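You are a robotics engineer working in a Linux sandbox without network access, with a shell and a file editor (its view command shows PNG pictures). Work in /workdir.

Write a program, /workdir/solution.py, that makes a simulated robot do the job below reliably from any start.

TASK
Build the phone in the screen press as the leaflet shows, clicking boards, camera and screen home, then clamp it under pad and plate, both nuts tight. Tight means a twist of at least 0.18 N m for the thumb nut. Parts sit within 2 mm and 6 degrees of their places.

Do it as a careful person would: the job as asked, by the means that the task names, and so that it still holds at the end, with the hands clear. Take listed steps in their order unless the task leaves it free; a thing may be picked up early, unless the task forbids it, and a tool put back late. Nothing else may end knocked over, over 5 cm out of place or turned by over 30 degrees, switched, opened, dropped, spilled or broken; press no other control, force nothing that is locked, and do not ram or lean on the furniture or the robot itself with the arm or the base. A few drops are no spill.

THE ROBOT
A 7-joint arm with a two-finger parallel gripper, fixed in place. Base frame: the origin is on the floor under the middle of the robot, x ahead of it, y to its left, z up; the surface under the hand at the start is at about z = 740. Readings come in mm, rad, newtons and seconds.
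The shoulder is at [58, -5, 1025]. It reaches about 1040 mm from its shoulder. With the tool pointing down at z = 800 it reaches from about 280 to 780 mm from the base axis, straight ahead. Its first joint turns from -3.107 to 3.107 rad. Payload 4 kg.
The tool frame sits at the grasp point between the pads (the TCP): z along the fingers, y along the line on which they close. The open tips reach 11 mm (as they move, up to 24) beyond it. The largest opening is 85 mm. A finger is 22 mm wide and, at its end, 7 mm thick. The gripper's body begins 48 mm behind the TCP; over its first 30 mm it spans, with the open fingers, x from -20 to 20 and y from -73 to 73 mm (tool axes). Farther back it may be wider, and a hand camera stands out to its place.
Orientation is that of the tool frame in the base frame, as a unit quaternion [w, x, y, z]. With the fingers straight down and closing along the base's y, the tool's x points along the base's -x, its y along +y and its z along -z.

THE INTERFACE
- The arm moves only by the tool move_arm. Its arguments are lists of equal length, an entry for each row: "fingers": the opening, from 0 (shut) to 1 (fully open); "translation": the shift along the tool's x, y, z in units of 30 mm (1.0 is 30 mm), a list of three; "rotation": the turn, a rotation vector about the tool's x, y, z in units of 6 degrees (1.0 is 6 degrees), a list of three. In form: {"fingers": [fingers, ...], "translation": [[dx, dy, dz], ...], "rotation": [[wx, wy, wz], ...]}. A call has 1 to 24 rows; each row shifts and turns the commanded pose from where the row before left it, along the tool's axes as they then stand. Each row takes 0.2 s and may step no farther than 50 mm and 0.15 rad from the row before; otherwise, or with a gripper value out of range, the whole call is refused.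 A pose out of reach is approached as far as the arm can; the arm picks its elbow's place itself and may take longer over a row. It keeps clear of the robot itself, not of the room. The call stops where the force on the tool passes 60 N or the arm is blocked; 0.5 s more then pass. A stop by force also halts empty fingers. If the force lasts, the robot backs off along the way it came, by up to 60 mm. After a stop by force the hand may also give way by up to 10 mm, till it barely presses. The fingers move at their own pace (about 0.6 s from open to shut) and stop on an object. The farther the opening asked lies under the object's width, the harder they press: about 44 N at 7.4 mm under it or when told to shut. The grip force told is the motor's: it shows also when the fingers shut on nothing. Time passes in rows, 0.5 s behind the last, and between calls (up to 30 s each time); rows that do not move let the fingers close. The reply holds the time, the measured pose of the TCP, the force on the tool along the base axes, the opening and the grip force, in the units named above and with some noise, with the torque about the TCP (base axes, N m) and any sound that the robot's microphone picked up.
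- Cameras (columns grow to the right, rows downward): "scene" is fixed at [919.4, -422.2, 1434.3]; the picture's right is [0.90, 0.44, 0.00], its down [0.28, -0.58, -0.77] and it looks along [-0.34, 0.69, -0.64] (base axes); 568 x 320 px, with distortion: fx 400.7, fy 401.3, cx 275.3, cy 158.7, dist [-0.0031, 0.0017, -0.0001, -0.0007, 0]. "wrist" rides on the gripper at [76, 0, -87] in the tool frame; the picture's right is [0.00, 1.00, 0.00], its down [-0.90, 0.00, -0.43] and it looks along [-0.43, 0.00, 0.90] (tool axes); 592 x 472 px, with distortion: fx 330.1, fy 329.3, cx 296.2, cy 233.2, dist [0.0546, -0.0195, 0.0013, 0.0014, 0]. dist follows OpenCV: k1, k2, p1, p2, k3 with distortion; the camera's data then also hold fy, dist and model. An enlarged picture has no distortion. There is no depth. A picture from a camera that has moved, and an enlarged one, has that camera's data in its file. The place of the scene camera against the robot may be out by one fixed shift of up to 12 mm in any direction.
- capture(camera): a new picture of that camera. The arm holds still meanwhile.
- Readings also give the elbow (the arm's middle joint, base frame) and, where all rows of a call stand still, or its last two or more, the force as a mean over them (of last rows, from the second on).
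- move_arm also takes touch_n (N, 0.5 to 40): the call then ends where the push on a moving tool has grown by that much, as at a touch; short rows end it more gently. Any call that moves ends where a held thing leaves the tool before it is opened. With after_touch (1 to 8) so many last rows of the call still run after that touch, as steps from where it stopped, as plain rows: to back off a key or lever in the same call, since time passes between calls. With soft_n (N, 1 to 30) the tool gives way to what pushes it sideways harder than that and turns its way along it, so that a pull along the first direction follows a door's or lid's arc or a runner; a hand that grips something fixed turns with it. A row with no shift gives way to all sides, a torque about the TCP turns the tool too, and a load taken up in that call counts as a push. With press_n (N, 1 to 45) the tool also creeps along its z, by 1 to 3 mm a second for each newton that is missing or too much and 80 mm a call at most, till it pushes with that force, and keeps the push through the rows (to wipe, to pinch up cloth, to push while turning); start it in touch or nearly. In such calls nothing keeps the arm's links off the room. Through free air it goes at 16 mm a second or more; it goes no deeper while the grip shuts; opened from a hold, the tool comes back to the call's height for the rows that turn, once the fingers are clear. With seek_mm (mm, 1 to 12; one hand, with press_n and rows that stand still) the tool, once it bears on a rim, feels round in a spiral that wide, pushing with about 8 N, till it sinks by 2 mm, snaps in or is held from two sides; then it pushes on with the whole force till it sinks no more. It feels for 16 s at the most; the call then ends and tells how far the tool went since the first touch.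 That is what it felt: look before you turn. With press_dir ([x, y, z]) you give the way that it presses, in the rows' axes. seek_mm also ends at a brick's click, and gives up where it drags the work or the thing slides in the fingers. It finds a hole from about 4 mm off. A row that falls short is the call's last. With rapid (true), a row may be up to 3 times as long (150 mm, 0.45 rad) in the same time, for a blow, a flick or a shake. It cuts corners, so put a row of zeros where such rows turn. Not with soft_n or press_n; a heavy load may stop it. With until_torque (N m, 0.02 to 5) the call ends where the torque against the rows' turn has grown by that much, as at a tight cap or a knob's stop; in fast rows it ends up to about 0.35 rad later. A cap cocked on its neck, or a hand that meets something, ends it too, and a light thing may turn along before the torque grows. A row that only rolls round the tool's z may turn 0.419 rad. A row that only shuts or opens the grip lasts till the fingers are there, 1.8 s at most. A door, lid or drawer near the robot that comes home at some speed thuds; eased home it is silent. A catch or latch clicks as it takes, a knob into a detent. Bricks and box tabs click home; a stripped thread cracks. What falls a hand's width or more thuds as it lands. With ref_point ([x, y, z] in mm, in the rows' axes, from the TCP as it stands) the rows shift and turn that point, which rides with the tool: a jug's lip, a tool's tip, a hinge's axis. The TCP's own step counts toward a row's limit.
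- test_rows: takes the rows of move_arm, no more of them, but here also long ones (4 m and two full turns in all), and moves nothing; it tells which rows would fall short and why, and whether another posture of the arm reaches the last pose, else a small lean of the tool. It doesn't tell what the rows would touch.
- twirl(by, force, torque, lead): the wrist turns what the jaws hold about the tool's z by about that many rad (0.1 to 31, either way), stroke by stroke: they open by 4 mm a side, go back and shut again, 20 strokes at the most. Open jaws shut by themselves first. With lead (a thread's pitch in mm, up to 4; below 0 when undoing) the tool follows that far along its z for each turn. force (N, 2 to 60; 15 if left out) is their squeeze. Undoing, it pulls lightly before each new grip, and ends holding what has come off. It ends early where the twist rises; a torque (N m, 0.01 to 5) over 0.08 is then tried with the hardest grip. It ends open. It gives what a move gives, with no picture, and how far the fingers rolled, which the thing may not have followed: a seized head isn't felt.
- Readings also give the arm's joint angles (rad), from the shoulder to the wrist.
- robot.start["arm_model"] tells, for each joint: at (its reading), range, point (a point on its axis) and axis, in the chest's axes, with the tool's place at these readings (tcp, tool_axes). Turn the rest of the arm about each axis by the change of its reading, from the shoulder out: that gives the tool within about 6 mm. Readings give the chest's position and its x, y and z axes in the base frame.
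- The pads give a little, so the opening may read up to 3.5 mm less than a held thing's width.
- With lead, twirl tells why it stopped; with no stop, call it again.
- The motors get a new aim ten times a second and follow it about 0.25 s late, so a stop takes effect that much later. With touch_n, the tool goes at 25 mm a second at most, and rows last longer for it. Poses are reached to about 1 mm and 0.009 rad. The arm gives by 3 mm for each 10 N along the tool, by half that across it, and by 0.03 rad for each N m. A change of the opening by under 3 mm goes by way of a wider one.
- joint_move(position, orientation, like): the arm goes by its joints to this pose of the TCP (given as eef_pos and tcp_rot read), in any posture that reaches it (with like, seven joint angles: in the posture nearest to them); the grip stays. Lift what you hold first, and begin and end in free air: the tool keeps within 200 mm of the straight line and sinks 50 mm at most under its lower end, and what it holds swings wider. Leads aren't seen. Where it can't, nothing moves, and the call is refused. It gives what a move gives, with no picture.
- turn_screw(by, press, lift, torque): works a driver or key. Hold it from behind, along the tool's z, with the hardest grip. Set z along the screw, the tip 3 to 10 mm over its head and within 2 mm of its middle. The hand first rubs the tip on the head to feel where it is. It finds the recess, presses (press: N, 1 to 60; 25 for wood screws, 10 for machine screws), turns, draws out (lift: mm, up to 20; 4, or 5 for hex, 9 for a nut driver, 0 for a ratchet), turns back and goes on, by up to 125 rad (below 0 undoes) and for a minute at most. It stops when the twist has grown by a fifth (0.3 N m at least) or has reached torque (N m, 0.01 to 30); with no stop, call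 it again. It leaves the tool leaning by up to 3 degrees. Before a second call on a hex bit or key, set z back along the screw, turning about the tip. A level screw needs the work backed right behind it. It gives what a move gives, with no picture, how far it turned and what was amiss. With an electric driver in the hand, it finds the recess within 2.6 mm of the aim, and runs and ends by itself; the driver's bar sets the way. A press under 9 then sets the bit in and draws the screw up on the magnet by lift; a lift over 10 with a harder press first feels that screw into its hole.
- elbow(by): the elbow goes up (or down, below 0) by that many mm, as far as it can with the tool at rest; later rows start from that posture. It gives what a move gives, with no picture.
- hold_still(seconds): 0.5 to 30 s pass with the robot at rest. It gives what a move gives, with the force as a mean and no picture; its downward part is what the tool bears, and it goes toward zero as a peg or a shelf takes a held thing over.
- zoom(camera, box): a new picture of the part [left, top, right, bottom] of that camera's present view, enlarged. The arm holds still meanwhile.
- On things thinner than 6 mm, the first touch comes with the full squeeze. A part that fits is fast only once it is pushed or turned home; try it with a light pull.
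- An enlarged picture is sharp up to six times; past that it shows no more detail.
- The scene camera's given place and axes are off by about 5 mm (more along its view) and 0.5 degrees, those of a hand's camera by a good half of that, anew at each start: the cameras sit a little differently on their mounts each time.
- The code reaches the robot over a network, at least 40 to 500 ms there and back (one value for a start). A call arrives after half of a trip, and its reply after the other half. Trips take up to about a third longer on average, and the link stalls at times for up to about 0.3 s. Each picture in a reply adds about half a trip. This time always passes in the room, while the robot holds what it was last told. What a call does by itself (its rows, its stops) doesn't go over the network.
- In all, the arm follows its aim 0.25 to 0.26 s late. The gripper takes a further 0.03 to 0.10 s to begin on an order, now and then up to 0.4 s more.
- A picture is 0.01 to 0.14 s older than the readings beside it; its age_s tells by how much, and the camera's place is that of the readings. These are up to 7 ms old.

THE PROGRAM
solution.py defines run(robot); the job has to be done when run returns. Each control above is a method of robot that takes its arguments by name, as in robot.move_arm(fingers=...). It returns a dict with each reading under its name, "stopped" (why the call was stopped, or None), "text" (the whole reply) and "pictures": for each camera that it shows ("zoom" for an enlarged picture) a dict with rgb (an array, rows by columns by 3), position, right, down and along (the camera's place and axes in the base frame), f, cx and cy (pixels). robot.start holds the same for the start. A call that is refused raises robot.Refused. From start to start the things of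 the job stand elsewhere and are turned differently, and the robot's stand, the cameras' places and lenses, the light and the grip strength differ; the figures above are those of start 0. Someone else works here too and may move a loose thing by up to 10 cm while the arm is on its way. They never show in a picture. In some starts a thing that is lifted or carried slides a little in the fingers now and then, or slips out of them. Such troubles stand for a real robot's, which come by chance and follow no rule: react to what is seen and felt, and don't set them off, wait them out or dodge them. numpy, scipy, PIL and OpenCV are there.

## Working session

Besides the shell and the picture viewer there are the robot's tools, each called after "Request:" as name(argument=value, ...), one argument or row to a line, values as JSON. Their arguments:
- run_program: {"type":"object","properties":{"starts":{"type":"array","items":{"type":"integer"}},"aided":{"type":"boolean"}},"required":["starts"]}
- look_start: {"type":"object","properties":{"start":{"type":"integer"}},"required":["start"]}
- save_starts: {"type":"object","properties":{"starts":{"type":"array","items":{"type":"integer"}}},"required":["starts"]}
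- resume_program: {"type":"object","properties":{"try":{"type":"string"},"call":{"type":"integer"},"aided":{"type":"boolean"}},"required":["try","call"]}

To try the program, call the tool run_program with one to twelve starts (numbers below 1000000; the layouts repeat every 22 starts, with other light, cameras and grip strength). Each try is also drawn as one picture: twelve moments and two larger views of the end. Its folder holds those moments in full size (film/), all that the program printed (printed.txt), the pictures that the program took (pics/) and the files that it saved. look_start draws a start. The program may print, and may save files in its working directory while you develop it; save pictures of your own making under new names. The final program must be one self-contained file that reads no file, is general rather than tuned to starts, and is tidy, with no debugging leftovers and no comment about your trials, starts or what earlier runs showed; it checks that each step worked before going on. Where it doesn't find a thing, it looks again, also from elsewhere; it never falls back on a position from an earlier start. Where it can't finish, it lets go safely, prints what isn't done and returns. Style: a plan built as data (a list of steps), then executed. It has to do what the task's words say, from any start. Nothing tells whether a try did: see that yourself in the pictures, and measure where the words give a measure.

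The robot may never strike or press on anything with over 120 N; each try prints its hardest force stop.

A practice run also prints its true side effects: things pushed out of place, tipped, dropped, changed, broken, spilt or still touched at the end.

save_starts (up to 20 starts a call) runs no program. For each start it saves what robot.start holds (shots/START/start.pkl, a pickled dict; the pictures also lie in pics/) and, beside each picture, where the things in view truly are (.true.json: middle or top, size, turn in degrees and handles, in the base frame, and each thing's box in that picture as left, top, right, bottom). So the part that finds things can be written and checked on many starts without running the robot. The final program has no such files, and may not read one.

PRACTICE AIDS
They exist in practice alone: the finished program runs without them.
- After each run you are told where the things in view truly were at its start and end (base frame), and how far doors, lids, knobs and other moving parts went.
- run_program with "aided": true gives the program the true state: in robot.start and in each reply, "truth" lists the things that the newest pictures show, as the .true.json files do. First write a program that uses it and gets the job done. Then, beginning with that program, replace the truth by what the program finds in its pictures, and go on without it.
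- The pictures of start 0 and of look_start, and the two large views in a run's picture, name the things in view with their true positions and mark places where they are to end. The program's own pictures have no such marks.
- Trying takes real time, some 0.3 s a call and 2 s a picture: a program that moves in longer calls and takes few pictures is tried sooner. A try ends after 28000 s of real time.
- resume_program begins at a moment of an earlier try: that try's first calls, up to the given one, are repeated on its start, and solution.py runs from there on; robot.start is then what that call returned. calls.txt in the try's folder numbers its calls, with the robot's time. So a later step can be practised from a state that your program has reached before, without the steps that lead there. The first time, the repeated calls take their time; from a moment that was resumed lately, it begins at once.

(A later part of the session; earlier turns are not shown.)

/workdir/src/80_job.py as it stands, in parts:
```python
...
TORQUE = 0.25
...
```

```bash
cd /workdir; cat > show.sh <<'E'
#!/bin/bash
# show.sh run start from to
sed -n "${3:-1},${4:-9999}p" runs/$1_start$2/printed.txt | sed "s/\['fingers rolled'\]//; s/stopped in row 1: the force on the tool changed.*//; s/stopped: the twist at the wrist rose to the torque asked for/TORQUE/; s/stopped: it has come off its thread and is still held/OFF/; s/; the commanded pose is now the measured one//" | cut -c1-${W:-140}
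E
chmod +x show.sh; grep -n "^==" runs/019_start1/printed.txt | head -9; ./show.sh 019 1 $(grep -n "== seat (card reader)" runs/019_start1/printed.txt | head -1 | cut -d: -f1) 150
```

```text
1:== get bearings t=0 calls=0 pics=0
33:== seat (housing) t=135 calls=98 pics=40
45:== seat (main board) t=204 calls=164 pics=47
64:== seat (card reader) t=284 calls=235 pics=57
77:== seat (camera) t=350 calls=302 pics=64
91:== seat (charging board) t=402 calls=353 pics=71
109:== seat (card reader) t=451 calls=402 pics=82
117:== seat (card reader) t=486 calls=415 pics=88
125:== seat (card reader) t=520 calls=428 pics=94
== seat (card reader) t=284 calls=235 pics=57
  look card reader q 0.88 err [-1.2  0.1 -0.3] yaw -0 tilt 1/0
       level q 0.86 dz -0.04 tilt 1.47 err [-1.2  0.1 -0.4] yaw -0 tilt 0/0
  pick card reader q 0.81 moved [-0.31  0.53 -0.  ] skew 0.0 slant 0.0 cost 1.87
   closed 16.8 17.4 [-1.   -0.    0.31] [ 0.18 -0.07 -0.09]
   gauge q 0.88 [-0.52 -0.73 -0.   -0.21  0.51  0.69] err [-1.2  0.2 -0.4] yaw -1 tilt 1/2
   base housing q 0.86 [ 0.43 -0.85 -0.14] lack 1.25
   down [ 0.31 -0.17  0.96] slack 1.85 [-0.5  0.   1.2]
   touch [-0.37 -0.19 -0.09] [-0.82 -0.71  4.23] 1
   push [-0.29 -0.16 -0.09] [-0.59 -0.47  7.64] 1
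  review press q 0.66 [-0.2  -0.25 -0.   -0.   -0.    0.05]
   check housing q 0.62 [ 0.51  0.26 -0.15]
   check card reader q 0.75 [0.24 0.38 0.23]
== seat (camera) t=350 calls=302 pics=64
  look camera q 0.89 err [-0.4  0.9 -1.2] yaw 0 tilt 2/0
       level q 0.69 dz 0.81 tilt 1.95 err [-0.2  1.  -0.4] yaw 0 tilt 0/0
  pick camera q 0.86 moved [-0.46  0.01  0.  ] skew 0.0 slant 0.0 cost 0.0
   closed 16.6 17.9 [-0.08 -0.   -0.21] [0.21 0.17 0.08]
   gauge q 0.8 [-0.5  -0.82 -0.01  0.07 -0.33 -0.51] err [-1.  -0.4 -1.7] yaw 1 tilt 0/1
   base housing q 0.67 [ 1.14 -0.4  -0.09] lack 2.95
   down [0.51 0.34 3.51] slack 3.55 [-0.6  0.   0.2]
    ! 343 heard: snap | 
   touch [0.76 0.59 0.11] [ 0.14 -0.15  4.14] 2
   push [0.76 0.69 0.01] [-0.93 -0.79  8.23] 2
  review press q 0.58 [-0.07  0.25 -0.   -0.   -0.    0.05]
   check housing q 0.54 [ 0.14 -0.01 -0.29]
   check camera q 0.65 [ 0.43  0.03 -1.37]
== seat (charging board) t=402 calls=353 pics=71
  look charging board q 0.61 err [-0.7 -0.2  0.3] yaw 0 tilt 2/0
       level q 0.51 dz -0.66 tilt 1.91 err [-0.6 -0.5 -0.4] yaw -0 tilt 0/0
  pick charging board q 0.68 moved [-0.37  0.98  0.  ] skew 0.0 slant 0.0 cost 0.0
   closed 19.3 20.1 [-0.21  0.    0.26] [ 0.12 -0.07  0.02]
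   gauge q 0.85 [-0.24 -0.37 -0.    0.29  0.11 -0.52] err [-0.3 -0.2 -0.4] yaw 0 tilt 0/3
   base housing q 0.59 [ 0.67 -0.5  -0.04] lack 1.25
   down [0.6  0.15 1.  ] slack 1.85 [-0.4 -1.   0.6]
    ! 383 heard: snap | 
   touch [ 0.32 -0.44  0.21] [ 0.8  -0.03  3.54] 3
   push [ 0.38 -0.46  0.01] [ 0.32 -1.52  8.04] 3
  review press q 0.56 [ 0.91 -0.97 -0.   -0.   -0.   -0.21]
   check housing q 0.51 [-0.28  1.5   0.09]
  look card reader q 0.84 err [-1.2  0.3 -1.3] yaw 0 tilt 2/0
       level q 0.58 dz 4.25 tilt 1.99 err [-1.3  2.1  2.9] yaw 0 tilt 0/0
  look camera q 0.85 err [-0.3  0.3 -0.1] yaw -0 tilt 1/0
       level q 0.44 dz 3.07 tilt 1.24 err [-0.5  1.6  2.9] yaw -0 tilt 0/0
   check charging board q 0.61 [-0.43  0.77 -0.23]
== seat (card reader) t=451 calls=402 pics=82
  look card reader q 0.87 err [-0.9  0.3 -0.1] yaw 0 tilt 2/0
       level q 0.61 dz 3.02 tilt 2.14 err [0.6 0.2 2.9] yaw 1 tilt 0/0
  look camera q 0.87 err [-0.2  0.1  0.2] yaw -0 tilt 1/0
       level q 0.49 dz 2.77 tilt 0.89 err [-0.4  1.4  2.9] yaw -0 tilt 0/0
  look card reader q 0.77 err [-1.   0.8 -1. ] yaw 0 tilt 2/0
       level q 0.54 dz 3.96 tilt 1.54 err [-1.4  2.3  2.9] yaw 0 tilt 0/0
seat (card reader): there is no way to grip the card reader
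== seat (card reader) t=486 calls=415 pics=88
  look card reader q 0.86 err [-1.2 -0.2 -1.9] yaw 0 tilt 4/0
       level q 0.33 dz 4.82 tilt 3.54 err [-3.3 -0.   2.9] yaw 1 tilt 0/0
  look camera q 0.85 err [-1.3  0.2 -2.3] yaw -1 tilt 3/0
       level q 0.32 dz 5.21 tilt 2.7 err [-2.3  1.1  2.9] yaw 0 tilt 0/0
  look card reader q 0.87 err [-1.   0.1 -0.5] yaw 0 tilt 2/0
       level q 0.66 dz 3.47 tilt 2.15 err [ 0.7 -0.1  2.9] yaw 0 tilt 0/0
seat (card reader): there is no way to grip the card reader
== seat (card reader) t=520 calls=428 pics=94
  look card reader q 0.86 err [-1.3  0.6 -0.8] yaw 0 tilt 2/0
       level q 0.7 dz 3.7 tilt 1.92 err [0.5 0.3 2.9] yaw 0 tilt 0/0
  look camera q 0.86 err [-0.4  0.3  0.1] yaw -0 tilt 1/0
       level q 0.47 dz 2.87 tilt 1.02 err [-0.6  1.6  2.9] yaw -0 tilt 0/0
  look card reader q 0.85 err [-0.8  0.7 -0.3] yaw 0 tilt 1/0
       level q 0.63 dz 3.26 tilt 1.47 err [0.7 0.4 2.9] yaw 0 tilt 0/0
seat (card reader): there is no way to grip the card reader
== seat (card reader) t=555 calls=441 pics=100
  look card reader q 0.86 err [-1.1  0.5 -0.5] yaw 0 tilt 3/0
       level q 0.64 dz 3.4 tilt 3.43 err [0.7 0.3 2.9] yaw 0 tilt 0/0
  look camera q 0.86 err [-0.5  0.6 -0.3] yaw -0 tilt 1/0
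       level q 0.48 dz 3.18 tilt 1.19 err [-0.6  2.1  2.9] yaw -1 tilt 0/0
  look card reader q 0.83 err [-0.8  0.3  0. ] yaw 0 tilt 2/0
       level q 0.61 dz 2.93 tilt 2.37 err [0.7 0.3 2.9] yaw 0 tilt 0/0
seat (card reader): there is no way to grip the card reader
== seat (card reader) t=592 calls=454 pics=106
  look card reader q 0.86 err [-1.2  0.3 -1.1] yaw 0 tilt 3/0
       level q 0.62 dz 4.06 tilt 2.9 err [-1.3  2.2  2.9] yaw 0 tilt 0/0
  look camera q 0.82 err [0.  0.6 1.1] yaw -0 tilt 1/0
       level q 0.58 dz 1.83 tilt 1.12 err [0.9 0.5 2.9] yaw -1 tilt 0/0
  aside camera to [146.  60.   6.] yaw -90.0 tilt 0.0
  pick camera q 0.84 moved [ 0.51  0.96 -0.  ] skew 0.0 slant 14.02 cost 5.37
    ! 468 heard: pop
   closed 11.1 1.4 [-0.37 -0.   -0.45] [ 1.01 -0.56  0.98]
seat (card reader): the camera is not in the fingers
```

```bash
cd /workdir && ./show.sh 019 2 1 6;  ./show.sh 019 2 | grep -E "^==|^seat|look|gauge|!|review" | head -70
```

```text
== get bearings t=0 calls=0 pics=0
press [569.75 269.26 747.68] yaw -44.9 tilt 0.9 q 0.5 gains [1.   1.01 1.  ]
leaflet [-69.28 292.17 134.17] yaw 0.3 tilt 59.7 (np.float64(225.9344057687629), 161.0)
touch [766.24 766.04]
press [575.5  268.51 746.14] yaw -45.0 tilt 0.0 q 0.47 mount [-1.75  2.39  1.58] [-0.1  -0.24  0.07]
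board [ -1.17 -37.59  -6.  ] yaw 0.5 tilt 0.0 q 0.42
== get bearings t=0 calls=0 pics=0
  look battery q 0.78 err [-0.2 -3.4  1.1] yaw 0 tilt 11/11
  look main board q 0.71 err [-0.8 -4.2 -0.1] yaw -0 tilt 2/0
  look housing q 0.82 err [-1.3 -3.8 -0.3] yaw -0 tilt 0/0
  look screen q 0.15 err [145.6 -40.4  -1. ] yaw -9 tilt 12/0
  look screen q 0.13 err [ 5.5 43.5  3.5] yaw 87 tilt 5/0
  look screen q 0.71 err [-3.1  0.2 -0.7] yaw 2 tilt 6/0
  look plate q 0.88 err [-0.6 -3.1  0.2] yaw -0 tilt 1/0
  look charging board q 0.61 err [-0.7 -4.   0.1] yaw 0 tilt 1/0
  look camera q 0.91 err [-0.6 -3.1  0.1] yaw -0 tilt 1/0
  look card reader q 0.83 err [-1.1 -3.5  0.1] yaw -0 tilt 2/0
  look motor q 0.76 err [-1.2 -3.8 -1.1] yaw -0 tilt 3/0
  look speaker q 0.92 err [-0.5 -3.4 -0.5] yaw 0 tilt 0/0
  look pad q 0.94 err [-1.6 -3.1 -1.4] yaw 1 tilt 0/0
  look nut 1 q 0.59 err [-0.8 -3.5  0.5] yaw 0 tilt 2/0
  look nut 2 q 0.57 err [-1.  -2.9 -0.6] yaw 0 tilt 46/49
== seat (housing) t=130 calls=107 pics=44
  look housing q 0.8 err [-1.3 -3.5 -0.7] yaw -0 tilt 1/0
  look battery q 0.81 err [-0.3 -4.1  0.6] yaw 0 tilt 12/11
  look battery q 0.92 err [-0.6 -3.2 -0.8] yaw -0 tilt 0/0
  look housing q 0.69 err [-1.1 -3.5  0.3] yaw -0 tilt 0/0
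   gauge q 0.34 [-5.19 -0.08 -0.05  0.17  0.13 -0.42] err [-1.7  2.1  0.2] yaw 0 tilt 0/0
seat (housing): the housing does not go home
== seat (housing) t=244 calls=196 pics=56
  look housing q 0.79 err [-1.5 -3.9 -0.6] yaw -0 tilt 2/2
   gauge q 0.45 [-5.98  2.68 -0.05 -0.28  0.26  0.92] err [-4.6  1.5 -2. ] yaw 0 tilt 0/2
seat (housing): the housing does not go home
== seat (housing) t=337 calls=279 pics=61
  look housing q 0.66 err [-0.8 -3.5 -0.6] yaw -0 tilt 2/2
   gauge q 0.5 [-5.12  2.12 -0.01 -0.35  0.81  0.38] err [-3.4  1.2 -0.6] yaw 0 tilt 1/2
  review press q 0.83 [ 0.25  0.14 -0.    0.   -0.    0.06]
== seat (main board) t=428 calls=346 pics=68
  look main board q 0.73 err [-0.8 -3.9 -0. ] yaw -0 tilt 2/0
seat (main board): the main board is not in the fingers
== seat (main board) t=446 calls=361 pics=71
  look main board q 0.73 err [-0.5 -3.3  0.3] yaw -0 tilt 2/0
seat (main board): the main board is not in the fingers
== seat (main board) t=465 calls=376 pics=74
  look main board q 0.7 err [-1.1 -4.1  0.5] yaw -0 tilt 1/0
   gauge q 0.65 [-6.12  2.19 -0.   -0.14 -0.36  0.32] err [-0.5 -3.6  0. ] yaw 1 tilt 1/0
    ! 402 heard: snap | 
  review press q 0.69 [ 0.08 -0.11  0.   -0.   -0.    0.04]
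== seat (card reader) t=511 calls=413 pics=81
  look card reader q 0.87 err [-0.8 -3.2  0.3] yaw -0 tilt 2/0
   gauge q 0.24 [-0.52  0.11 -0.   -0.05 -0.04  1.16] err [-3.1 -3.9 -1.3] yaw -1 tilt 0/9
  review press q 0.82 [ 0.26  0.06  0.   -0.   -0.   -0.06]
== seat (camera) t=558 calls=453 pics=88
  look camera q 0.92 err [-0.3 -3.1 -0.1] yaw -0 tilt 1/0
   gauge q 0.81 [-0.38  2.02  0.    0.16  0.03 -2.07] err [-1.2 -3.4  0.1] yaw 2 tilt 0/2
    ! 494 heard: snap | 
  review press q 0.81 [-0.26  0.11  0.   -0.    0.    0.03]
== seat (charging board) t=607 calls=503 pics=95
  look charging board q 0.61 err [-0.4 -4.1 -0.4] yaw -0 tilt 1/0
   gauge q 0.64 [-1.24  1.9  -0.01 -0.41 -0.25  0.35] err [-1.6 -4.6 -1.6] yaw -0 tilt 1/1
    ! 538 heard: snap | 
  review press q 0.69 [ 0.21 -0.17  0.   -0.   -0.   -0.09]
== seat (motor) t=650 calls=548 pics=102
  look motor q 0.78 err [-0.7 -4.1  0.3] yaw -0 tilt 2/0
   gauge q 0.76 [ 0.05  2.07  0.01  0.12  0.38 -1.35] err [-1.5 -4.3 -0.3] yaw 0 tilt 0/8
  review press q 0.61 [-0.24  0.1   0.   -0.    0.    0.13]
== seat (speaker) t=700 calls=589 pics=109
  look speaker q 0.9 err [-0.9 -3.9 -0. ] yaw 0 tilt 0/0
   gauge q 0.63 [ 0.08 -0.9  -0.01 -0.39 -0.24  0.62] err [-2.7 -2.3 -0.9] yaw -0 tilt 1/2
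seat (speaker): the speaker does not go home
== seat (speaker) t=777 calls=661 pics=114
  look speaker q 0.72 err [-0.7 -2.4  2. ] yaw 0 tilt 9/8
seat (speaker): the speaker is not in the fingers
== seat (speaker) t=791 calls=676 pics=117
  look speaker q 0.75 err [-0.7 -3.3 -0.7] yaw 0 tilt 1/0
  review press q 0.73 [ 0.07 -0.02  0.   -0.   -0.   -0.15]
```

```bash
cd /workdir && for s in 1 3 5 6 7 8 9; do echo "--- $s"; ./show.sh 019 $s 1 6 | grep -E "mount|^press|^board"; done; ./show.sh 019 9 $(grep -n "== seat (pad)" runs/019_start9/printed.txt | head -1 | cut -d: -f1) $(grep -n "== tighten" runs/019_start9/printed.txt | head -1 | cut -d: -f1)
```

```text
--- 1
press [573.63 271.1  743.16] yaw -45.2 tilt 1.6 q 0.5 gains [0.96 1.   1.04]
press [575.65 272.64 746.13] yaw -45.0 tilt 0.0 q 0.69 mount [ 2.33  0.97 -0.11] [-0.11  0.12 -0.03]
board [ -0.11 -39.64  -6.  ] yaw -0.1 tilt 0.0 q 0.72
--- 3
press [577.4  271.75 742.69] yaw -44.7 tilt 0.4 q 0.84 gains [1. 1. 1.]
press [576.73 271.35 746.08] yaw -45.0 tilt 0.0 q 0.74 mount [ 0.4   0.19 -3.58] [-0.13 -0.19  0.28]
board [  0.35 -40.07  -6.  ] yaw -0.1 tilt 0.0 q 0.82
--- 5
press [578.25 417.17 745.89] yaw -44.9 tilt 1.5 q 0.59 gains [1.02 1.   0.98]
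press [576.5  414.69 746.04] yaw -45.0 tilt 0.0 q 0.76 mount [-2.97  1.85  2.08] [ 0.04 -0.01  0.01]
board [  0.59 -40.34  -6.  ] yaw -0.1 tilt 0.0 q 0.67
--- 6
press [612.98 372.83 745.97] yaw -45.0 tilt 0.8 q 0.7 gains [0.94 0.98 1.09]
press [611.62 378.19 745.98] yaw -44.9 tilt 0.0 q 0.75 mount [1.33 1.24 0.38] [-0.18  0.03  0.15]
board [  0.36 -40.91  -6.  ] yaw -0.0 tilt 0.0 q 0.74
--- 7
press [506.21 415.34 747.81] yaw -45.1 tilt 2.0 q 0.5 gains [1.01 1.   0.99]
press [505.18 413.41 745.92] yaw -45.0 tilt 0.0 q 0.75 mount [-0.47 -1.53  4.6 ] [-0.2  -0.17  0.12]
board [  0.14 -40.26  -6.  ] yaw -0.0 tilt 0.0 q 0.72
--- 8
press [542.78 379.94 739.15] yaw -44.7 tilt 0.2 q 0.54 gains [0.92 1.   1.1 ]
press [540.37 377.38 746.09] yaw -45.0 tilt 0.0 q 0.75 mount [-2.14  2.38 -9.16] [-0.05 -0.31  0.16]
board [ -0.03 -40.66  -6.  ] yaw -0.1 tilt 0.0 q 0.83
--- 9
press [610.9  236.9  745.83] yaw -44.8 tilt 0.3 q 0.74 gains [0.98 1.01 1.01]
press [611.29 236.79 746.03] yaw -44.9 tilt 0.0 q 0.71 mount [ 0.54 -0.27  1.84] [-0.01 -0.12  0.08]
board [ -0.2  -40.14  -6.  ] yaw -0.0 tilt 0.0 q 0.79
== seat (pad) t=859 calls=652 pics=128
  look pad q 0.97 err [-0.   0.3 -1. ] yaw 0 tilt 0/0
       level q 0.64 dz 1.01 tilt 0.16 err [-0.1  0.3  0. ] yaw 0 tilt 0/0
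  pick pad q 0.69 moved [-0.33 -0.01 -0.  ] skew 0.0 slant 15.0 cost 1.5
   closed 52.3 14.1 [-0.89 -0.   -0.2 ] [ 0.01 -0.02 -0.01]
    ! 664 stopped in row 9: the held thing left the tool
seat (pad): the arm was stopped on its way: stopped in row 9: the held thing left the tool
== seat (pad) t=880 calls=665 pics=131
  look pad q 0.54 err [-10.8  11.6  -1.6] yaw -0 tilt 1/0
       level q 0.39 dz 1.68 tilt 0.79 err [-10.6  11.9   0. ] yaw -0 tilt 0/0
  pick pad q 0.44 moved [ 0.07 -0.08  0.  ] skew 0.0 slant 0.79 cost 0.9
   closed 52.0 14.3 [-0.52  0.   -0.33] [0.09 0.21 0.01]
   gauge q 0.47 [-5.74 -0.12 -0.06 -0.    1.01  0.03] err [-15.3  15.1  -2.3] yaw -0 tilt 1/1
   base press q 0.64 [-0.57  0.29  0.04] lack 0
   down [-0.4  1.3 -0.8] slack 1.5 [-1.5  1.  -0.3]
  review press q 0.61 [ 0.57 -0.74 -0.    0.   -0.   -0.01]
   check pad q 0.55 [0.88 0.83 0.15]
== seat (plate) t=952 calls=727 pics=138
  look plate q 0.89 err [ 0.2 -0.3 -0.6] yaw 0 tilt 2/0
       level q 0.68 dz 0.67 tilt 1.72 err [ 0.3 -0.2  0. ] yaw 0 tilt 0/0
  pick plate q 0.75 moved [-0.55 -0.26 -0.  ] skew 0.0 slant 0.0 cost 0.0
   closed 47.9 16.2 [-0.67  0.    0.28] [ 0.27  0.11 -0.15]
   gauge q 0.81 [ 0.03  0.44  0.03  0.39 -0.03 -0.02] err [0.1 0.3 0.2] yaw -0 tilt 0/0
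   base press q 0.79 [-0.08 -0.01  0.01] lack 0
   down [0.16 0.5  2.37] slack 1.5 [ 0.1 -0.5 -2. ]
   ring [ 0.99  0.4  -0.13] [0.8 1.1 0. ]
  review press q 0.7 [ 0.03  0.03  0.    0.   -0.   -0.02]
   check plate q 0.6 [ 0.49 -0.74  0.12]
== run down (nut 1) t=992 calls=755 pics=145
  look nut 1 q 0.69 err [-0.1  0.2  0.4] yaw 0 tilt 1/0
       level q 0.67 dz -0.33 tilt 0.83 err [-0.2  0.   0. ] yaw 0 tilt 0/0
  aside nut 1 to [158.  24.   6.] yaw -66.0 tilt 0.0
  pick nut 1 q 0.7 moved [0.11 0.14 0.  ] skew 0.0 slant 12.0 cost 0.8
   closed 25.9 13.7 [-0.72 -0.   -0.31] [0.04 0.   0.1 ]
  look nut 1 q 0.66 err [-0.2  0.1 -0.1] yaw 0 tilt 1/0
       level q 0.66 dz 0.17 tilt 0.74 err [-0.2  0.3  0. ] yaw 0 tilt 0/0
  pick nut 1 q 0.54 moved [ 0.09 -0.09  0.  ] skew 0.0 slant 0.0 cost 0.0
   closed 26.6 14.3 [ 0.05 -0.    0.13] [ 0.09 -0.07  0.03]
   gauge q 0.7 [ 0.05  0.68 -0.03 -0.15 -1.03 -0.23] err [-0.7 -0.1  0.3] yaw 0 tilt 1/0
   base press q 0.72 [-0.26 -0.13  0.11] lack 0
   down [-0.15 -0.16 -0.46] slack 0.8 [-0.4 -0.4  0.5]
   twirl 12.57 0.08 fingers rolled: 12.566 | strokes: 6 
   nut on stud q 0.65 [-82.31  -0.05   4.34] 0.97 err [ 0.2 -0.4  0.5] yaw 0 tilt 1/0
   twirl 23.49 0.08 fingers rolled: 16.057 | strokes: 6 
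   twirl 7.43 0.08 fingers rolled: 7.435 | strokes: 4 
   nut on stud q 0.66 [-82.36  -0.25   0.33] 0.69 err [ 0.  -0.6  0.5] yaw 0 tilt 1/0
== run down (nut 2) t=1283 calls=863 pics=157
  look nut 2 q 0.69 err [ 0.2  0.2 -0. ] yaw 0 tilt 48/50
  aside nut 2 to [158.    22.06   7.92] yaw 78.0 tilt 14.0
  pick nut 2 q 0.67 moved [-0.54 -0.44  0.  ] skew 0.0 slant 22.0 cost 4.83
   closed 26.4 14.0 [0.03 0.   0.1 ] [-0.15  0.02 -0.1 ]
  look nut 2 q 0.67 err [-0.8 -0.4 -0.2] yaw 0 tilt 3/0
       level q 0.64 dz 0.24 tilt 2.74 err [-0.4 -0.2  0. ] yaw 0 tilt 0/0
  pick nut 2 q 0.54 moved [0.04 0.02 0.  ] skew 0.0 slant 0.0 cost 0.0
   closed 25.7 14.3 [ 0.14  0.   -0.07] [-0.18 -0.05  0.32]
    ! 904 stopped in row 9: the held thing left the tool
run down (nut 2): the arm was stopped on its way: stopped in row 9: the held thing left the tool
== run down (nut 2) t=1345 calls=905 pics=163
  look nut 2 q 0.0 err [-34.5  26.1  -4. ] yaw 0 tilt 0/90
  look nut 2 q 0.0 err [-34.5  26.1  -4. ] yaw 0 tilt 0/90
  comb nut 2 [(0.89, array([721., 132., 748.])), (0.66, array([710., 142., 748.])), (0.63, array([732., 122., 748.]))]
  look nut 2 q 0.73 err [-0.2 -0.2  0.2] yaw 0 tilt 90/90
  aside nut 2 to [156.46  19.73  10.93] yaw 120.0 tilt 38.0
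  pick nut 2 q 0.79 moved [-0.37  0.06  0.  ] skew 0.0 slant 2.25 cost 7.47
   closed 24.6 11.3 [-0.37  0.   -0.46] [ 0.04 -0.17  0.01]
  look nut 2 q 0.67 err [-0.3 -0.7 -0.1] yaw 0 tilt 48/50
  aside nut 2 to [154.42  23.28   6.84] yaw 120.0 tilt 6.0
  pick nut 2 q 0.67 moved [-0.57  0.36 -0.  ] skew 0.0 slant 11.8 cost 1.39
   closed 24.6 11.6 [-0.27  0.    0.08] [ 0.05 -0.13 -0.18]
  look nut 2 q 0.68 err [-0.9 -0.  -0.1] yaw 0 tilt 2/0
       level q 0.67 dz 0.16 tilt 2.5 err [-0.6  0.2  0. ] yaw 0 tilt 0/0
  pick nut 2 q 0.56 moved [0.39 0.18 0.  ] skew 0.0 slant 0.0 cost 0.0
   closed 26.9 18.4 [ 0.48 -0.   -0.17] [0.36 0.2  0.06]
    ! 972 stopped in row 8: the held thing left the tool
run down (nut 2): the arm was stopped on its way: stopped in row 8: the held thing left the tool
== run down (nut 2) t=1445 calls=973 pics=178
  look nut 2 q 0.0 err [-14.6  27.6   0. ] yaw 0 tilt 0/0
  look nut 2 q 0.76 err [0.  1.  0.1] yaw 0 tilt 1/0
       level q 0.76 dz -0.08 tilt 1.27 err [0.1 0.8 0. ] yaw 0 tilt 0/0
  pick nut 2 q 0.55 moved [ 0.32 -0.29  0.  ] skew 0.0 slant 0.0 cost 0.0
   closed 26.2 13.6 [-0.14  0.    0.03] [-0.01  0.21 -0.16]
   gauge q 0.68 [-0.32  0.12 -0.02  0.03 -0.62  0.03] err [-0.6  0.1 -0.6] yaw 0 tilt 1/1
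   base press q 0.33 [ 0.03 -0.62 -0.11] lack 0
   down [ 0.48  0.39 -1.18] slack 0.8 [ 0.  -0.3  1.7]
   twirl 12.57 0.08 fingers rolled: 12.566 | strokes: 6 
   nut on stud q 0.61 [81.69 -0.48  3.76] 0.53 err [-0.2  0.3 -0.1] yaw 0 tilt 1/0
   twirl 19.86 0.08 fingers rolled: 16.057 | strokes: 6 
   twirl 3.81 0.08 fingers rolled: 3.805 | strokes: 3 
   nut on stud q 0.63 [81.74 -0.41  0.62] 0.68 err [-0.1  0.3 -0.3] yaw 0 tilt 1/0
== tighten t=1697 calls=1063 pics=189
```

```bash
cd /workdir && for s in 3 6 7 8 9; do echo "--- $s"; ./show.sh 019 $s 1 $(grep -n "== tighten" runs/019_start$s/printed.txt | head -1 | cut -d: -f1) | grep -E "^seat|^run|aside|drag|!|comb|ring|rub" | grep -v "heard: snap"; done
```

```text
--- 3
== get bearings t=0 calls=0 pics=0
  aside battery to [146.  24.   6.] yaw 180.0 tilt 0.0
  aside main board to [-186.   76.    6.] yaw -90.0 tilt 0.0
   ring [0.22 0.71 3.61] [0.  0.6 3.5]
   ring [0.62 0.9  3.71] [ 0.2 -1.6  3.8]
--- 6
== get bearings t=0 calls=0 pics=0
  aside main board to [146.  12.   6.] yaw -90.0 tilt 0.0
   ring [ 0.75 -0.27 -0.18] [-0.8  0.1  3.6]
    ! 225 stopped in row 1: the held thing left the tool
seat (main board): the main board is not in the fingers
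   ring [ 0.48 -0.06  2.94] [0.  0.3 3.5]
   ring [1.07 0.48 2.84] [ 0.8 -0.2  5. ]
   ring [-0.17  0.17  3.61] [-0.2 -1.4  3.2]
   ring [0.28 0.38 3.51] [-0.2 -0.8  4.1]
  aside battery to [-166.   88.    6.] yaw 180.0 tilt 0.0
  aside pad to [186.  16.   6.] yaw 180.0 tilt 0.0
seat (pad): the pad is not in its place
  aside nut 1 to [-138.   68.    6.] yaw -42.0 tilt 0.0
  aside nut 2 to [ 281.28 -111.58    6.84] yaw -30.0 tilt 6.0
--- 7
== get bearings t=0 calls=0 pics=0
  aside main board to [158.  72.   6.] yaw 0.0 tilt 0.0
seat (main board): the main board is no longer where it was seen
  comb main board [(0.5, array([599., 287., 746.])), (0.17, array([560., 401., 769.])), (0.13, array([558., 379., 766.])), (0.09, array([681
   ring [0.67 2.04 3.61] [0.6 0.4 3.8]
   ring [0.25 2.04 3.21] [1.4 0.9 2.6]
   rub [0.41 0.94 0.61] [-0.9 -0.3 -0.4] 2
   rub [1.01 0.44 1.61] [-0.1 -0.1  0.4] 2
  aside battery to [170.  36.   6.] yaw 180.0 tilt 0.0
  comb nut 2 [(0.5, array([ 91., 468., 748.])), (0.48, array([ 82., 480., 748.])), (0.45, array([103., 459., 748.])), (0.43, array([ 71., 49
  comb nut 2 [(0.39, array([235., 612., 748.])), (0.35, array([225., 626., 748.])), (0.35, array([257., 609., 748.])), (0.35, array([294., 5
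  comb nut 2 [(0.43, array([200., 369., 748.])), (0.42, array([192., 382., 748.])), (0.42, array([178., 396., 748.])), (0.4, array([166., 40
  comb nut 2 []
  comb nut 2 [(0.42, array([263., 299., 748.])), (0.42, array([290., 283., 748.])), (0.42, array([275., 289., 748.])), (0.41, array([253., 3
  comb nut 2 [(0.99, array([565., 494., 748.])), (0.75, array([554., 505., 748.])), (0.73, array([575., 483., 748.])), (0.72, array([554., 4
--- 8
== get bearings t=0 calls=0 pics=0
  drag housing 11 270
  aside main board to [-154.   76.    6.] yaw -90.0 tilt 0.0
seat (pad): the pad is no longer where it was seen
  comb pad [(0.91, array([652., 254., 746.])), (0.43, array([655., 277., 746.])), (0.43, array([649., 227., 746.])), (0.16, array([639., 310
  aside nut 1 to [190.  44.   6.] yaw -78.0 tilt 0.0
    ! 755 heard: pop
--- 9
== get bearings t=0 calls=0 pics=0
  aside main board to [142.  20.   6.] yaw 180.0 tilt 0.0
    ! 139 stopped in row 14: the held thing left the tool
seat (housing): the arm was stopped on its way: stopped in row 14: the held thing left the tool
    ! 338 stopped in row 12: the held thing left the tool
seat (charging board): the arm was stopped on its way: stopped in row 12: the held thing left the tool
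  aside charging board to [-150.   84.    6.] yaw -0.0 tilt 0.0
  aside screen to [-206.   84.    6.] yaw -0.0 tilt 0.0
    ! 664 stopped in row 9: the held thing left the tool
seat (pad): the arm was stopped on its way: stopped in row 9: the held thing left the tool
   ring [ 0.99  0.4  -0.13] [0.8 1.1 0. ]
  aside nut 1 to [158.  24.   6.] yaw -66.0 tilt 0.0
  aside nut 2 to [158.    22.06   7.92] yaw 78.0 tilt 14.0
    ! 904 stopped in row 9: the held thing left the tool
run down (nut 2): the arm was stopped on its way: stopped in row 9: the held thing left the tool
  comb nut 2 [(0.89, array([721., 132., 748.])), (0.66, array([710., 142., 748.])), (0.63, array([732., 122., 748.]))]
  aside nut 2 to [156.46  19.73  10.93] yaw 120.0 tilt 38.0
  aside nut 2 to [154.42  23.28   6.84] yaw 120.0 tilt 6.0
    ! 972 stopped in row 8: the held thing left the tool
run down (nut 2): the arm was stopped on its way: stopped in row 8: the held thing left the tool
```

```bash
cd /workdir && W=170 ./show.sh 019 8 $(grep -n "== seat (screen)" runs/019_start8/printed.txt | head -1 | cut -d: -f1) | head -95; sed -n 750,758p runs/019_start8/calls.txt
```

```text
== seat (screen) t=624 calls=498 pics=103
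  look screen q 0.79 err [-0.9 -0.8  0.2] yaw 0 tilt 0/0
       level q 0.75 dz 0.25 tilt 0.35 err [-0.8 -0.7  0.5] yaw -0 tilt 0/0
  pick screen q 0.8 moved [ 0.06  0.23 -0.  ] skew 0.0 slant 0.0 cost 0.0
   closed 60.1 19.1 [0.12 0.   0.23] [-0.08 -0.05  0.45]
   gauge q 0.73 [-0.47  0.85  0.03 -0.1   0.12 -0.17] err [-0.2 -0.7  0.4] yaw -0 tilt 0/1
   base housing q 0.0 [ 0.  0. -0.] lack 0
    ! 526 heard: snap | 
   down [-0.32 -0.1   0.18] slack 1.5 [-0.4 -0.2  0.4]
   touch [-0.5  -0.08  0.05] [-0.61 -0.51  2.94] 4
   push [-0.44 -0.15 -0.15] [-0.81 -0.83  8.86] 4
   touch [-1.88  0.13 -0.15] [-1.18  0.13  3.76] 4
   push [-1.86  0.17 -0.15] [-1.5  -1.22  7.11] 4
  review press q 0.74 [ 0.24 -0.19  0.    0.    0.    0.02]
   check screen q 0.62 [0.14 0.17 0.26]
== seat (pad) t=689 calls=552 pics=110
  look pad q 0.96 err [-0.2 -1.  -0.7] yaw 0 tilt 0/0
       level q 0.67 dz 0.75 tilt 0.46 err [ 0.1 -0.9  0.1] yaw -0 tilt 0/0
  pick pad q 0.02 moved [ 0.79 -0.55 -0.  ] skew 0.0 slant 0.0 cost 0.0
seat (pad): the pad is no longer where it was seen
== seat (pad) t=702 calls=560 pics=113
  look pad q 0.27 err [36.2 28.1 -0.3] yaw -90 tilt 1/0
  look pad q 0.07 err [15.5  7.5 -0.4] yaw 54 tilt 6/0
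  comb pad [(0.91, array([652., 254., 746.])), (0.43, array([655., 277., 746.])), (0.43, array([649., 227., 746.])), (0.16, array([639., 310., 751.]))]
  look pad q 0.95 err [-0.9 -0.7 -0.3] yaw 0 tilt 0/0
       level q 0.83 dz 0.44 tilt 0.14 err [-0.8 -0.6  0.1] yaw 0 tilt 0/0
  pick pad q 0.65 moved [ 0.07 -0.   -0.  ] skew 0.0 slant 0.0 cost 0.0
   closed 52.3 19.2 [ 0.96  0.   -0.17] [-0.25 -0.35 -0.05]
   gauge q 0.94 [ 0.59  0.46  0.04  0.11 -0.05  0.23] err [ 0.3 -1.8 -0.4] yaw -1 tilt 0/0
   base press q 0.9 [ 0.34  0.16 -0.01] lack 0
   down [ 0.07  0.76 -0.34] slack 1.5 [0.1 0.1 0.8]
  review press q 0.69 [ 0.26 -0.13  0.   -0.    0.    0.  ]
   check pad q 0.79 [-0.71  1.27 -0.13]
== seat (plate) t=758 calls=603 pics=126
  look plate q 0.85 err [-0.3 -0.5  0.2] yaw -0 tilt 2/0
       level q 0.75 dz -0.07 tilt 2.23 err [-0.5 -0.6  0.1] yaw 0 tilt 0/0
  pick plate q 0.71 moved [ 0.3  0.2 -0. ] skew 0.0 slant 0.0 cost 0.0
   closed 48.0 22.2 [-0.31  0.    0.22] [0.64 0.43 0.44]
   gauge q 0.87 [ 0.45  1.26  0.03  0.47 -0.73 -0.19] err [-0.2 -0.5  0.4] yaw -0 tilt 1/0
   base press q 0.93 [-0.16  0.05  0.03] lack 0
   down [-0.18 -0.14  0.39] slack 1.5 [-0.6 -0.7 -0.5]
  review press q 0.77 [-0.31  0.4  -0.    0.   -0.   -0.03]
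   check plate q 0.58 [ 0.15 -0.27 -0.  ]
== run down (nut 1) t=792 calls=631 pics=133
  look nut 1 q 0.55 err [-0.2  0.1  0.2] yaw 0 tilt 3/0
       level q 0.62 dz -0.17 tilt 3.24 err [-0.4 -0.4  0.1] yaw 0 tilt 0/0
  aside nut 1 to [190.  44.   6.] yaw -78.0 tilt 0.0
  pick nut 1 q 0.64 moved [ 0.06 -0.05  0.  ] skew 0.0 slant 20.0 cost 1.33
   closed 26.8 21.3 [ 0.36  0.   -0.04] [-0.26  0.06  0.29]
  look nut 1 q 0.64 err [-0.9 -0.5  0.3] yaw 0 tilt 3/0
       level q 0.62 dz -0.26 tilt 2.78 err [-0.6 -0.5  0.1] yaw 0 tilt 0/0
  pick nut 1 q 0.76 moved [ 0.34 -0.06  0.  ] skew 0.0 slant 0.0 cost 0.0
   closed 25.0 15.5 [0.45 0.   0.07] [-0.28  0.1  -0.02]
   gauge q 0.64 [-1.01 -0.43 -0.03 -0.07 -1.47  0.19] err [-0.5 -2.2 -1.5] yaw 0 tilt 1/0
   base press q 0.68 [ 0.12 -0.51  0.03] lack 0
   down [-0.52  0.62 -1.27] slack 0.8 [ 0.  -0.7  0.1]
   twirl 12.57 0.08 fingers rolled: 12.566 | strokes: 5 
   nut on stud q 0.63 [-82.1    0.44   4.69] 0.66 err [-0.2 -0.9  0.9] yaw 0 tilt 1/0
   twirl 25.72 0.08 fingers rolled: 15.708 | strokes: 6 
   twirl 10.02 0.08 fingers rolled: 10.018 | strokes: 5 
   nut on stud q 0.62 [-81.94   0.04   0.11] 1.01 err [-0.4 -1.2  0.3] yaw 0 tilt 1/0
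== run down (nut 2) t=1054 calls=711 pics=145
  look nut 2 q 0.66 err [-0.3 -0.4  0.8] yaw 0 tilt 1/0
       level q 0.64 dz -0.75 tilt 1.05 err [-0.2 -0.7  0.1] yaw 0 tilt 0/0
  pick nut 2 q 0.76 moved [-0.21 -0.11  0.  ] skew 0.0 slant 0.0 cost 0.0
   closed 26.5 21.5 [-0.27  0.    0.07] [ 0.16 -0.2   0.39]
   gauge q 0.74 [-0.29  0.3  -0.02  0.04 -0.62  0.05] err [-0.  -0.4  0. ] yaw 0 tilt 0/1
   base press q 0.79 [-0.02 -0.11 -0.13] lack 0
   down [-0.04  0.06 -0.48] slack 0.8 [0.2 0.3 0.4]
   twirl 12.57 0.08 fingers rolled: 12.566 | strokes: 5 
   nut on stud q 0.67 [82.04 -0.26  4.51] 0.92 err [-0.6 -1.4  0.7] yaw 0 tilt 1/0
   twirl 24.55 0.08 fingers rolled: 15.882 | strokes: 6 
   twirl 8.66 0.08 heard: pop | fingers rolled: 3.142 | strokes: 2 | OFF 
    ! 754 heard: snap
    ! 755 heard: pop
   twirl 5.52 0.08 fingers rolled: 0.0 | strokes: 1 | OFF 
   nut on stud q 0.65 [82.09  0.26  1.54] 0.51 err [-0.3 -0.1  0.7] yaw 0 tilt 1/0
   twirl 5.93 0.08 fingers rolled: 0.017 | strokes: 1 | OFF 
   nut on stud q 0.64 [82.37  0.16  1.21] 0.19 err [-0.2 -0.4  0.4] yaw 0 tilt 0/0
== tighten t=1269 calls=777 pics=156
MODE 2
   pic before 778 [('phone housing', [542.0, 379.0, 769.0], 0), ('foam pad', [540.0, 380.0, 780.0], 0), ('pressure plate', [541.0, 379.0, 788.0], 0), ('new screen', [542.
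nut 1 0.06 at pos [482.7 435.3 823.1] F [-0.35 -0.14  0.1 ] T [ 0.04 -0.02  0.02] gap 36.3 ff 0.0 t 1278 | 
   shut pos [483.8 436.  823.3] F [ 1.71  1.48 -0.15] T [0.   0.02 0.  ] gap 26.8 ff 24.1 t 1280 | 
    ! 785 stopped in row 9: the torque grew by the amount asked
   roll 49 pos [482.8 435.7 822.9] F [-1.5  1.3 -0.1] T [ 0.    0.05 -0.05] gap 26.4 ff 22.8 t 1284 | stopped in row 9: the torque grew by the amount asked
   after 49.30701128530271 pos [482.8 435.7 822.9] F [-0.79 -0.2   0.08] T [-0.05 -0.01  0.02] gap 26.4 ff 22.9 t 1286 | 
   open pos [482.8 435.7 822.9] F [ 0.08 -0.02 -0.02] T [-0.01  0.01  0.01] gap 40.8 ff 0.0 t 1287 | 
nut 2 0.06 at pos [599.1 320.  824.8] F [0.   0.11 0.1 ] T [-0.02  0.02 -0.01] gap 36.8 ff 0.0 t 1316 | 
   shut pos [599.2 320.1 824.8] F [0.21 0.05 0.15] T [ 0.   -0.05  0.  ] gap 26.7 ff 25.3 t 1317 | 
   roll 144 pos [598.7 320.6 824.5] F [-1.7  1.8  0.5] T [0.12 0.04 0.  ] gap 26.7 ff 24.8 t 1323 | 
   after 144.0284698403467 pos [598.7 320.6 824.5] F [-1.7   1.94 -0.06] T [ 0.01  0.04 -0.01] gap 26.7 ff 24.6 t 1324 | 
nut 2 0.06 at pos [598.6 319.4 825. ] F [ 0.01 -0.06  0.09] T [ 0.03 -0.01  0.02] gap 36.1 ff 0.1 t 1336 | 
   shut pos [599.2 319.6 825.4] F [ 1.78  1.06 -0.08] T [0.02 0.05 0.04] gap 26.0 ff 23.1 t 1338 | 
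    ! 828 stopped in row 24: the torque grew by the amount asked
750 1150.0 s move_arm
751 1211.5 s twirl
752 1212.4 s move_arm
753 1229.0 s twirl
754 1230.3 s move_arm
755 1231.2 s move_arm
756 1243.0 s twirl
757 1244.4 s move_arm
758 1246.1 s move_arm
```

```bash
cd /workdir && W=190 ./show.sh 019 3 $(grep -n "== seat (screen)" runs/019_start3/printed.txt | head -1 | cut -d: -f1) | grep -v -E "look|level|pick|closed|pic off|still|review|base|gauge" | head -60
```

```text
== seat (screen) t=722 calls=545 pics=106
    ! 573 heard: snap | 
   down [-0.41  0.18 -0.04] slack 1.5 [-0.2  1.3  0.2]
   touch [-0.41  0.4   0.05] [0.59 0.03 3.72] 4
   push [-0.38  0.45 -0.05] [0.97 0.   7.8 ] 4
   touch [-1.02 -2.02 -0.15] [ 0.57 -0.32  3.23] 4
   push [-1.02 -2.02 -0.35] [-0.83 -0.86  8.44] 4
   check screen q 0.58 [-0.31  0.87 -0.24]
== seat (pad) t=792 calls=599 pics=113
   down [-0.08  0.08 -0.16] slack 1.5 [-0.5  0.7  0.3]
   check pad q 0.72 [-0.29  0.66  0.03]
== seat (plate) t=841 calls=639 pics=120
   down [-0.36 -0.56  0.27] slack 1.5 [ 0.   1.  -1.4]
   check plate q 0.65 [0.2  0.3  0.11]
== run down (nut 1) t=904 calls=693 pics=127
   down [ 0.45 -0.3  -0.6 ] slack 0.8 [-0.4 -0.7  0.4]
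   twirl 12.57 0.08 fingers rolled: 12.566 | strokes: 5 
   nut on stud q 0.62 [-82.07   0.31   4.7 ] 0.4 err [ 0.1 -0.3  0.9] yaw 0 tilt 0/0
   twirl 25.78 0.08 fingers rolled: 16.057 | strokes: 6 
   twirl 9.73 0.08 fingers rolled: 9.721 | strokes: 5 
   nut on stud q 0.63 [-82.21   0.1    0.17] 0.7 err [ 0.9 -0.3  0.3] yaw 0 tilt 1/0
== run down (nut 2) t=1146 calls=757 pics=136
   down [ 0.1   0.33 -0.59] slack 0.8 [-0.6 -0.4 -0.3]
   twirl 12.57 0.08 fingers rolled: 12.566 | strokes: 5 
   nut on stud q 0.61 [81.45  0.37  4.04] 1.2 err [ 0.7 -0.1  0.2] yaw 0 tilt 1/0
   twirl 21.63 0.08 fingers rolled: 16.232 | strokes: 6 
   twirl 5.4 0.08 heard: pop | fingers rolled: 4.712 | strokes: 3 | OFF 
   nut on stud q 0.63 [81.93  0.06  0.95] 0.28 err [ 0.8 -0.4  0.1] yaw 0 tilt 0/0
== tighten t=1355 calls=810 pics=145
MODE 0
   pic before 811 [('phone housing', [576.0, 273.0, 769.0], 0), ('foam pad', [576.0, 273.0, 780.0], 0), ('pressure plate', [576.0, 272.0, 788.0], 0), ('new screen', [576.0, 273.0, 774.0], 0)
nut 1 0.08 at pos [518.6 329.3 823.8] F [ 0.2  -0.18  0.  ] T [0.   0.01 0.02] gap 36.4 ff 0.0 t 1379 | 
   twirl pos [518.  329.9 824. ] F [-0.1  1.1  0.2] T [-0.02  0.03 -0.01] gap 24.8 ff 36.0 t 1383 | fingers rolled: 0.192 | strokes: 1 | OFF
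   open pos [518.  329.9 824.1] F [-0.07 -0.1   0.14] T [0.01 0.   0.  ] gap 39.8 ff 0.1 t 1387 | 
nut 2 0.08 at pos [634.8 213.3 824.5] F [-0.08  0.17  0.03] T [0.   0.01 0.01] gap 35.9 ff 0.0 t 1402 | 
   twirl pos [634.2 214.2 824.7] F [-0.2  0.4  0.2] T [ 0.03 -0.01  0.04] gap 26.9 ff 36.4 t 1405 | fingers rolled: 0.192 | strokes: 1 | OFF
   open pos [634.2 214.2 824.7] F [-0.08  0.27 -0.1 ] T [ 0.02 -0.01 -0.01] gap 41.0 ff 0.0 t 1409 | 
nut 1 0.16 at pos [518.8 329.6 823.7] F [ 0.14  0.06 -0.05] T [-0.01  0.01  0.03] gap 36.9 ff 0.1 t 1422 | 
   twirl pos [518.3 330.2 823.8] F [-1.   0.8  0.6] T [ 0.03 -0.04 -0.03] gap 24.9 ff 36.4 t 1426 | fingers rolled: 0.192 | strokes: 1 | OFF
   open pos [518.3 330.1 823.8] F [ 0.02 -0.08  0.03] T [ 0.03 -0.02 -0.03] gap 39.9 ff 0.1 t 1430 | 
nut 2 0.16 at pos [634.7 213.4 824.8] F [ 0.1  -0.05  0.18] T [-0.02  0.02  0.  ] gap 36.0 ff 0.2 t 1441 | 
   twirl pos [634.6 214.3 825.1] F [ 0.1  1.4 -0.6] T [-0.04 -0.02  0.05] gap 25.3 ff 36.1 t 1444 | fingers rolled: 0.192 | strokes: 1 | OFF
   open pos [634.7 214.3 825.1] F [ 0.2  -0.06 -0.07] T [ 0.02 -0.01 -0.01] gap 40.2 ff 0.0 t 1448 | 
nut 1 0.25 at pos [519.  329.7 823.7] F [ 0.26 -0.11 -0.15] T [-0.01  0.   -0.03] gap 36.0 ff 0.1 t 1458 | 
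   twirl pos [518.5 330.1 823.7] F [0.  1.5 0.8] T [ 0.03  0.   -0.05] gap 25.3 ff 36.8 t 1461 | heard: snap | fingers rolled: 0.192 | strokes: 1 | OFF
   open pos [518.6 330.1 823.7] F [ 0.01  0.19 -0.08] T [0.   0.06 0.  ] gap 40.2 ff 0.1 t 1465 | 
nut 2 0.25 at pos [635.1 214.  824. ] F [ 0.19 -0.19 -0.12] T [-0.01  0.    0.01] gap 36.3 ff 0.1 t 1489 | 
   twirl pos [634.4 214.  824.3] F [-0.5  1.4 -0.7] T [-0.01 -0.01  0.04] gap 25.5 ff 37.1 t 1492 | fingers rolled: 0.192 | strokes: 1 | OFF
   open pos [634.4 214.  824.3] F [-0.23  0.14 -0.19] T [-0.01  0.03  0.02] gap 39.9 ff 0.0 t 1496 | 
nut 1 0.25 at pos [518.7 329.4 823. ] F [-0.05 -0.15 -0.24] T [0.01 0.01 0.04] gap 36.0 ff 0.1 t 1518 | 
   twirl pos [518.2 330.  823.2] F [-0.5  0.8 -0.3] T [-0.12 -0.1  -0.02] gap 24.9 ff 36.9 t 1522 | fingers rolled: 0.192 | strokes: 1 | OFF
   open pos [518.2 330.  823.3] F [-0.09  0.06  0.19] T [ 0.    0.03 -0.01] gap 40.1 ff 0.0 t 1525 | 
nut 2 0.25 at pos [634.7 213.6 824.2] F [-0.02 -0.13  0.23] T [ 0.    0.   -0.02] gap 35.9 ff 0.1 t 1553 | 
   twirl pos [634.4 214.2 824.7] F [-0.3  0.7 -0.4] T [0.03 0.   0.01] gap 24.7 ff 36.9 t 1557 | fingers rolled: 0.192 | strokes: 1 | OFF
   open pos [634.4 214.2 824.8] F [ 0.09 -0.01  0.3 ] T [-0.03 -0.01  0.04] gap 40.1 ff 0.0 t 1560 | 
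   nut on stud q 0.63 [-81.86  -0.13   0.42] 0.63 err [ 0.2 -0.5  0.6] yaw 0 tilt 1/0
   nut on stud q 0.64 [82.03  0.23  1.1 ] 0.27 err [ 1.  -0.4  0.3] yaw 0 tilt 0/0
   pic after 986 [('phone housing', [576.0, 272.0, 769.0], 0), ('foam pad', [576.0, 273.0, 780.0], 0), ('pressure plate', [576.0, 272.0, 788.0], 0), ('new screen', [576.0, 272.0, 774.0], 0),
The phone is built and clamped.
t=1581 calls=989 pics=161
```

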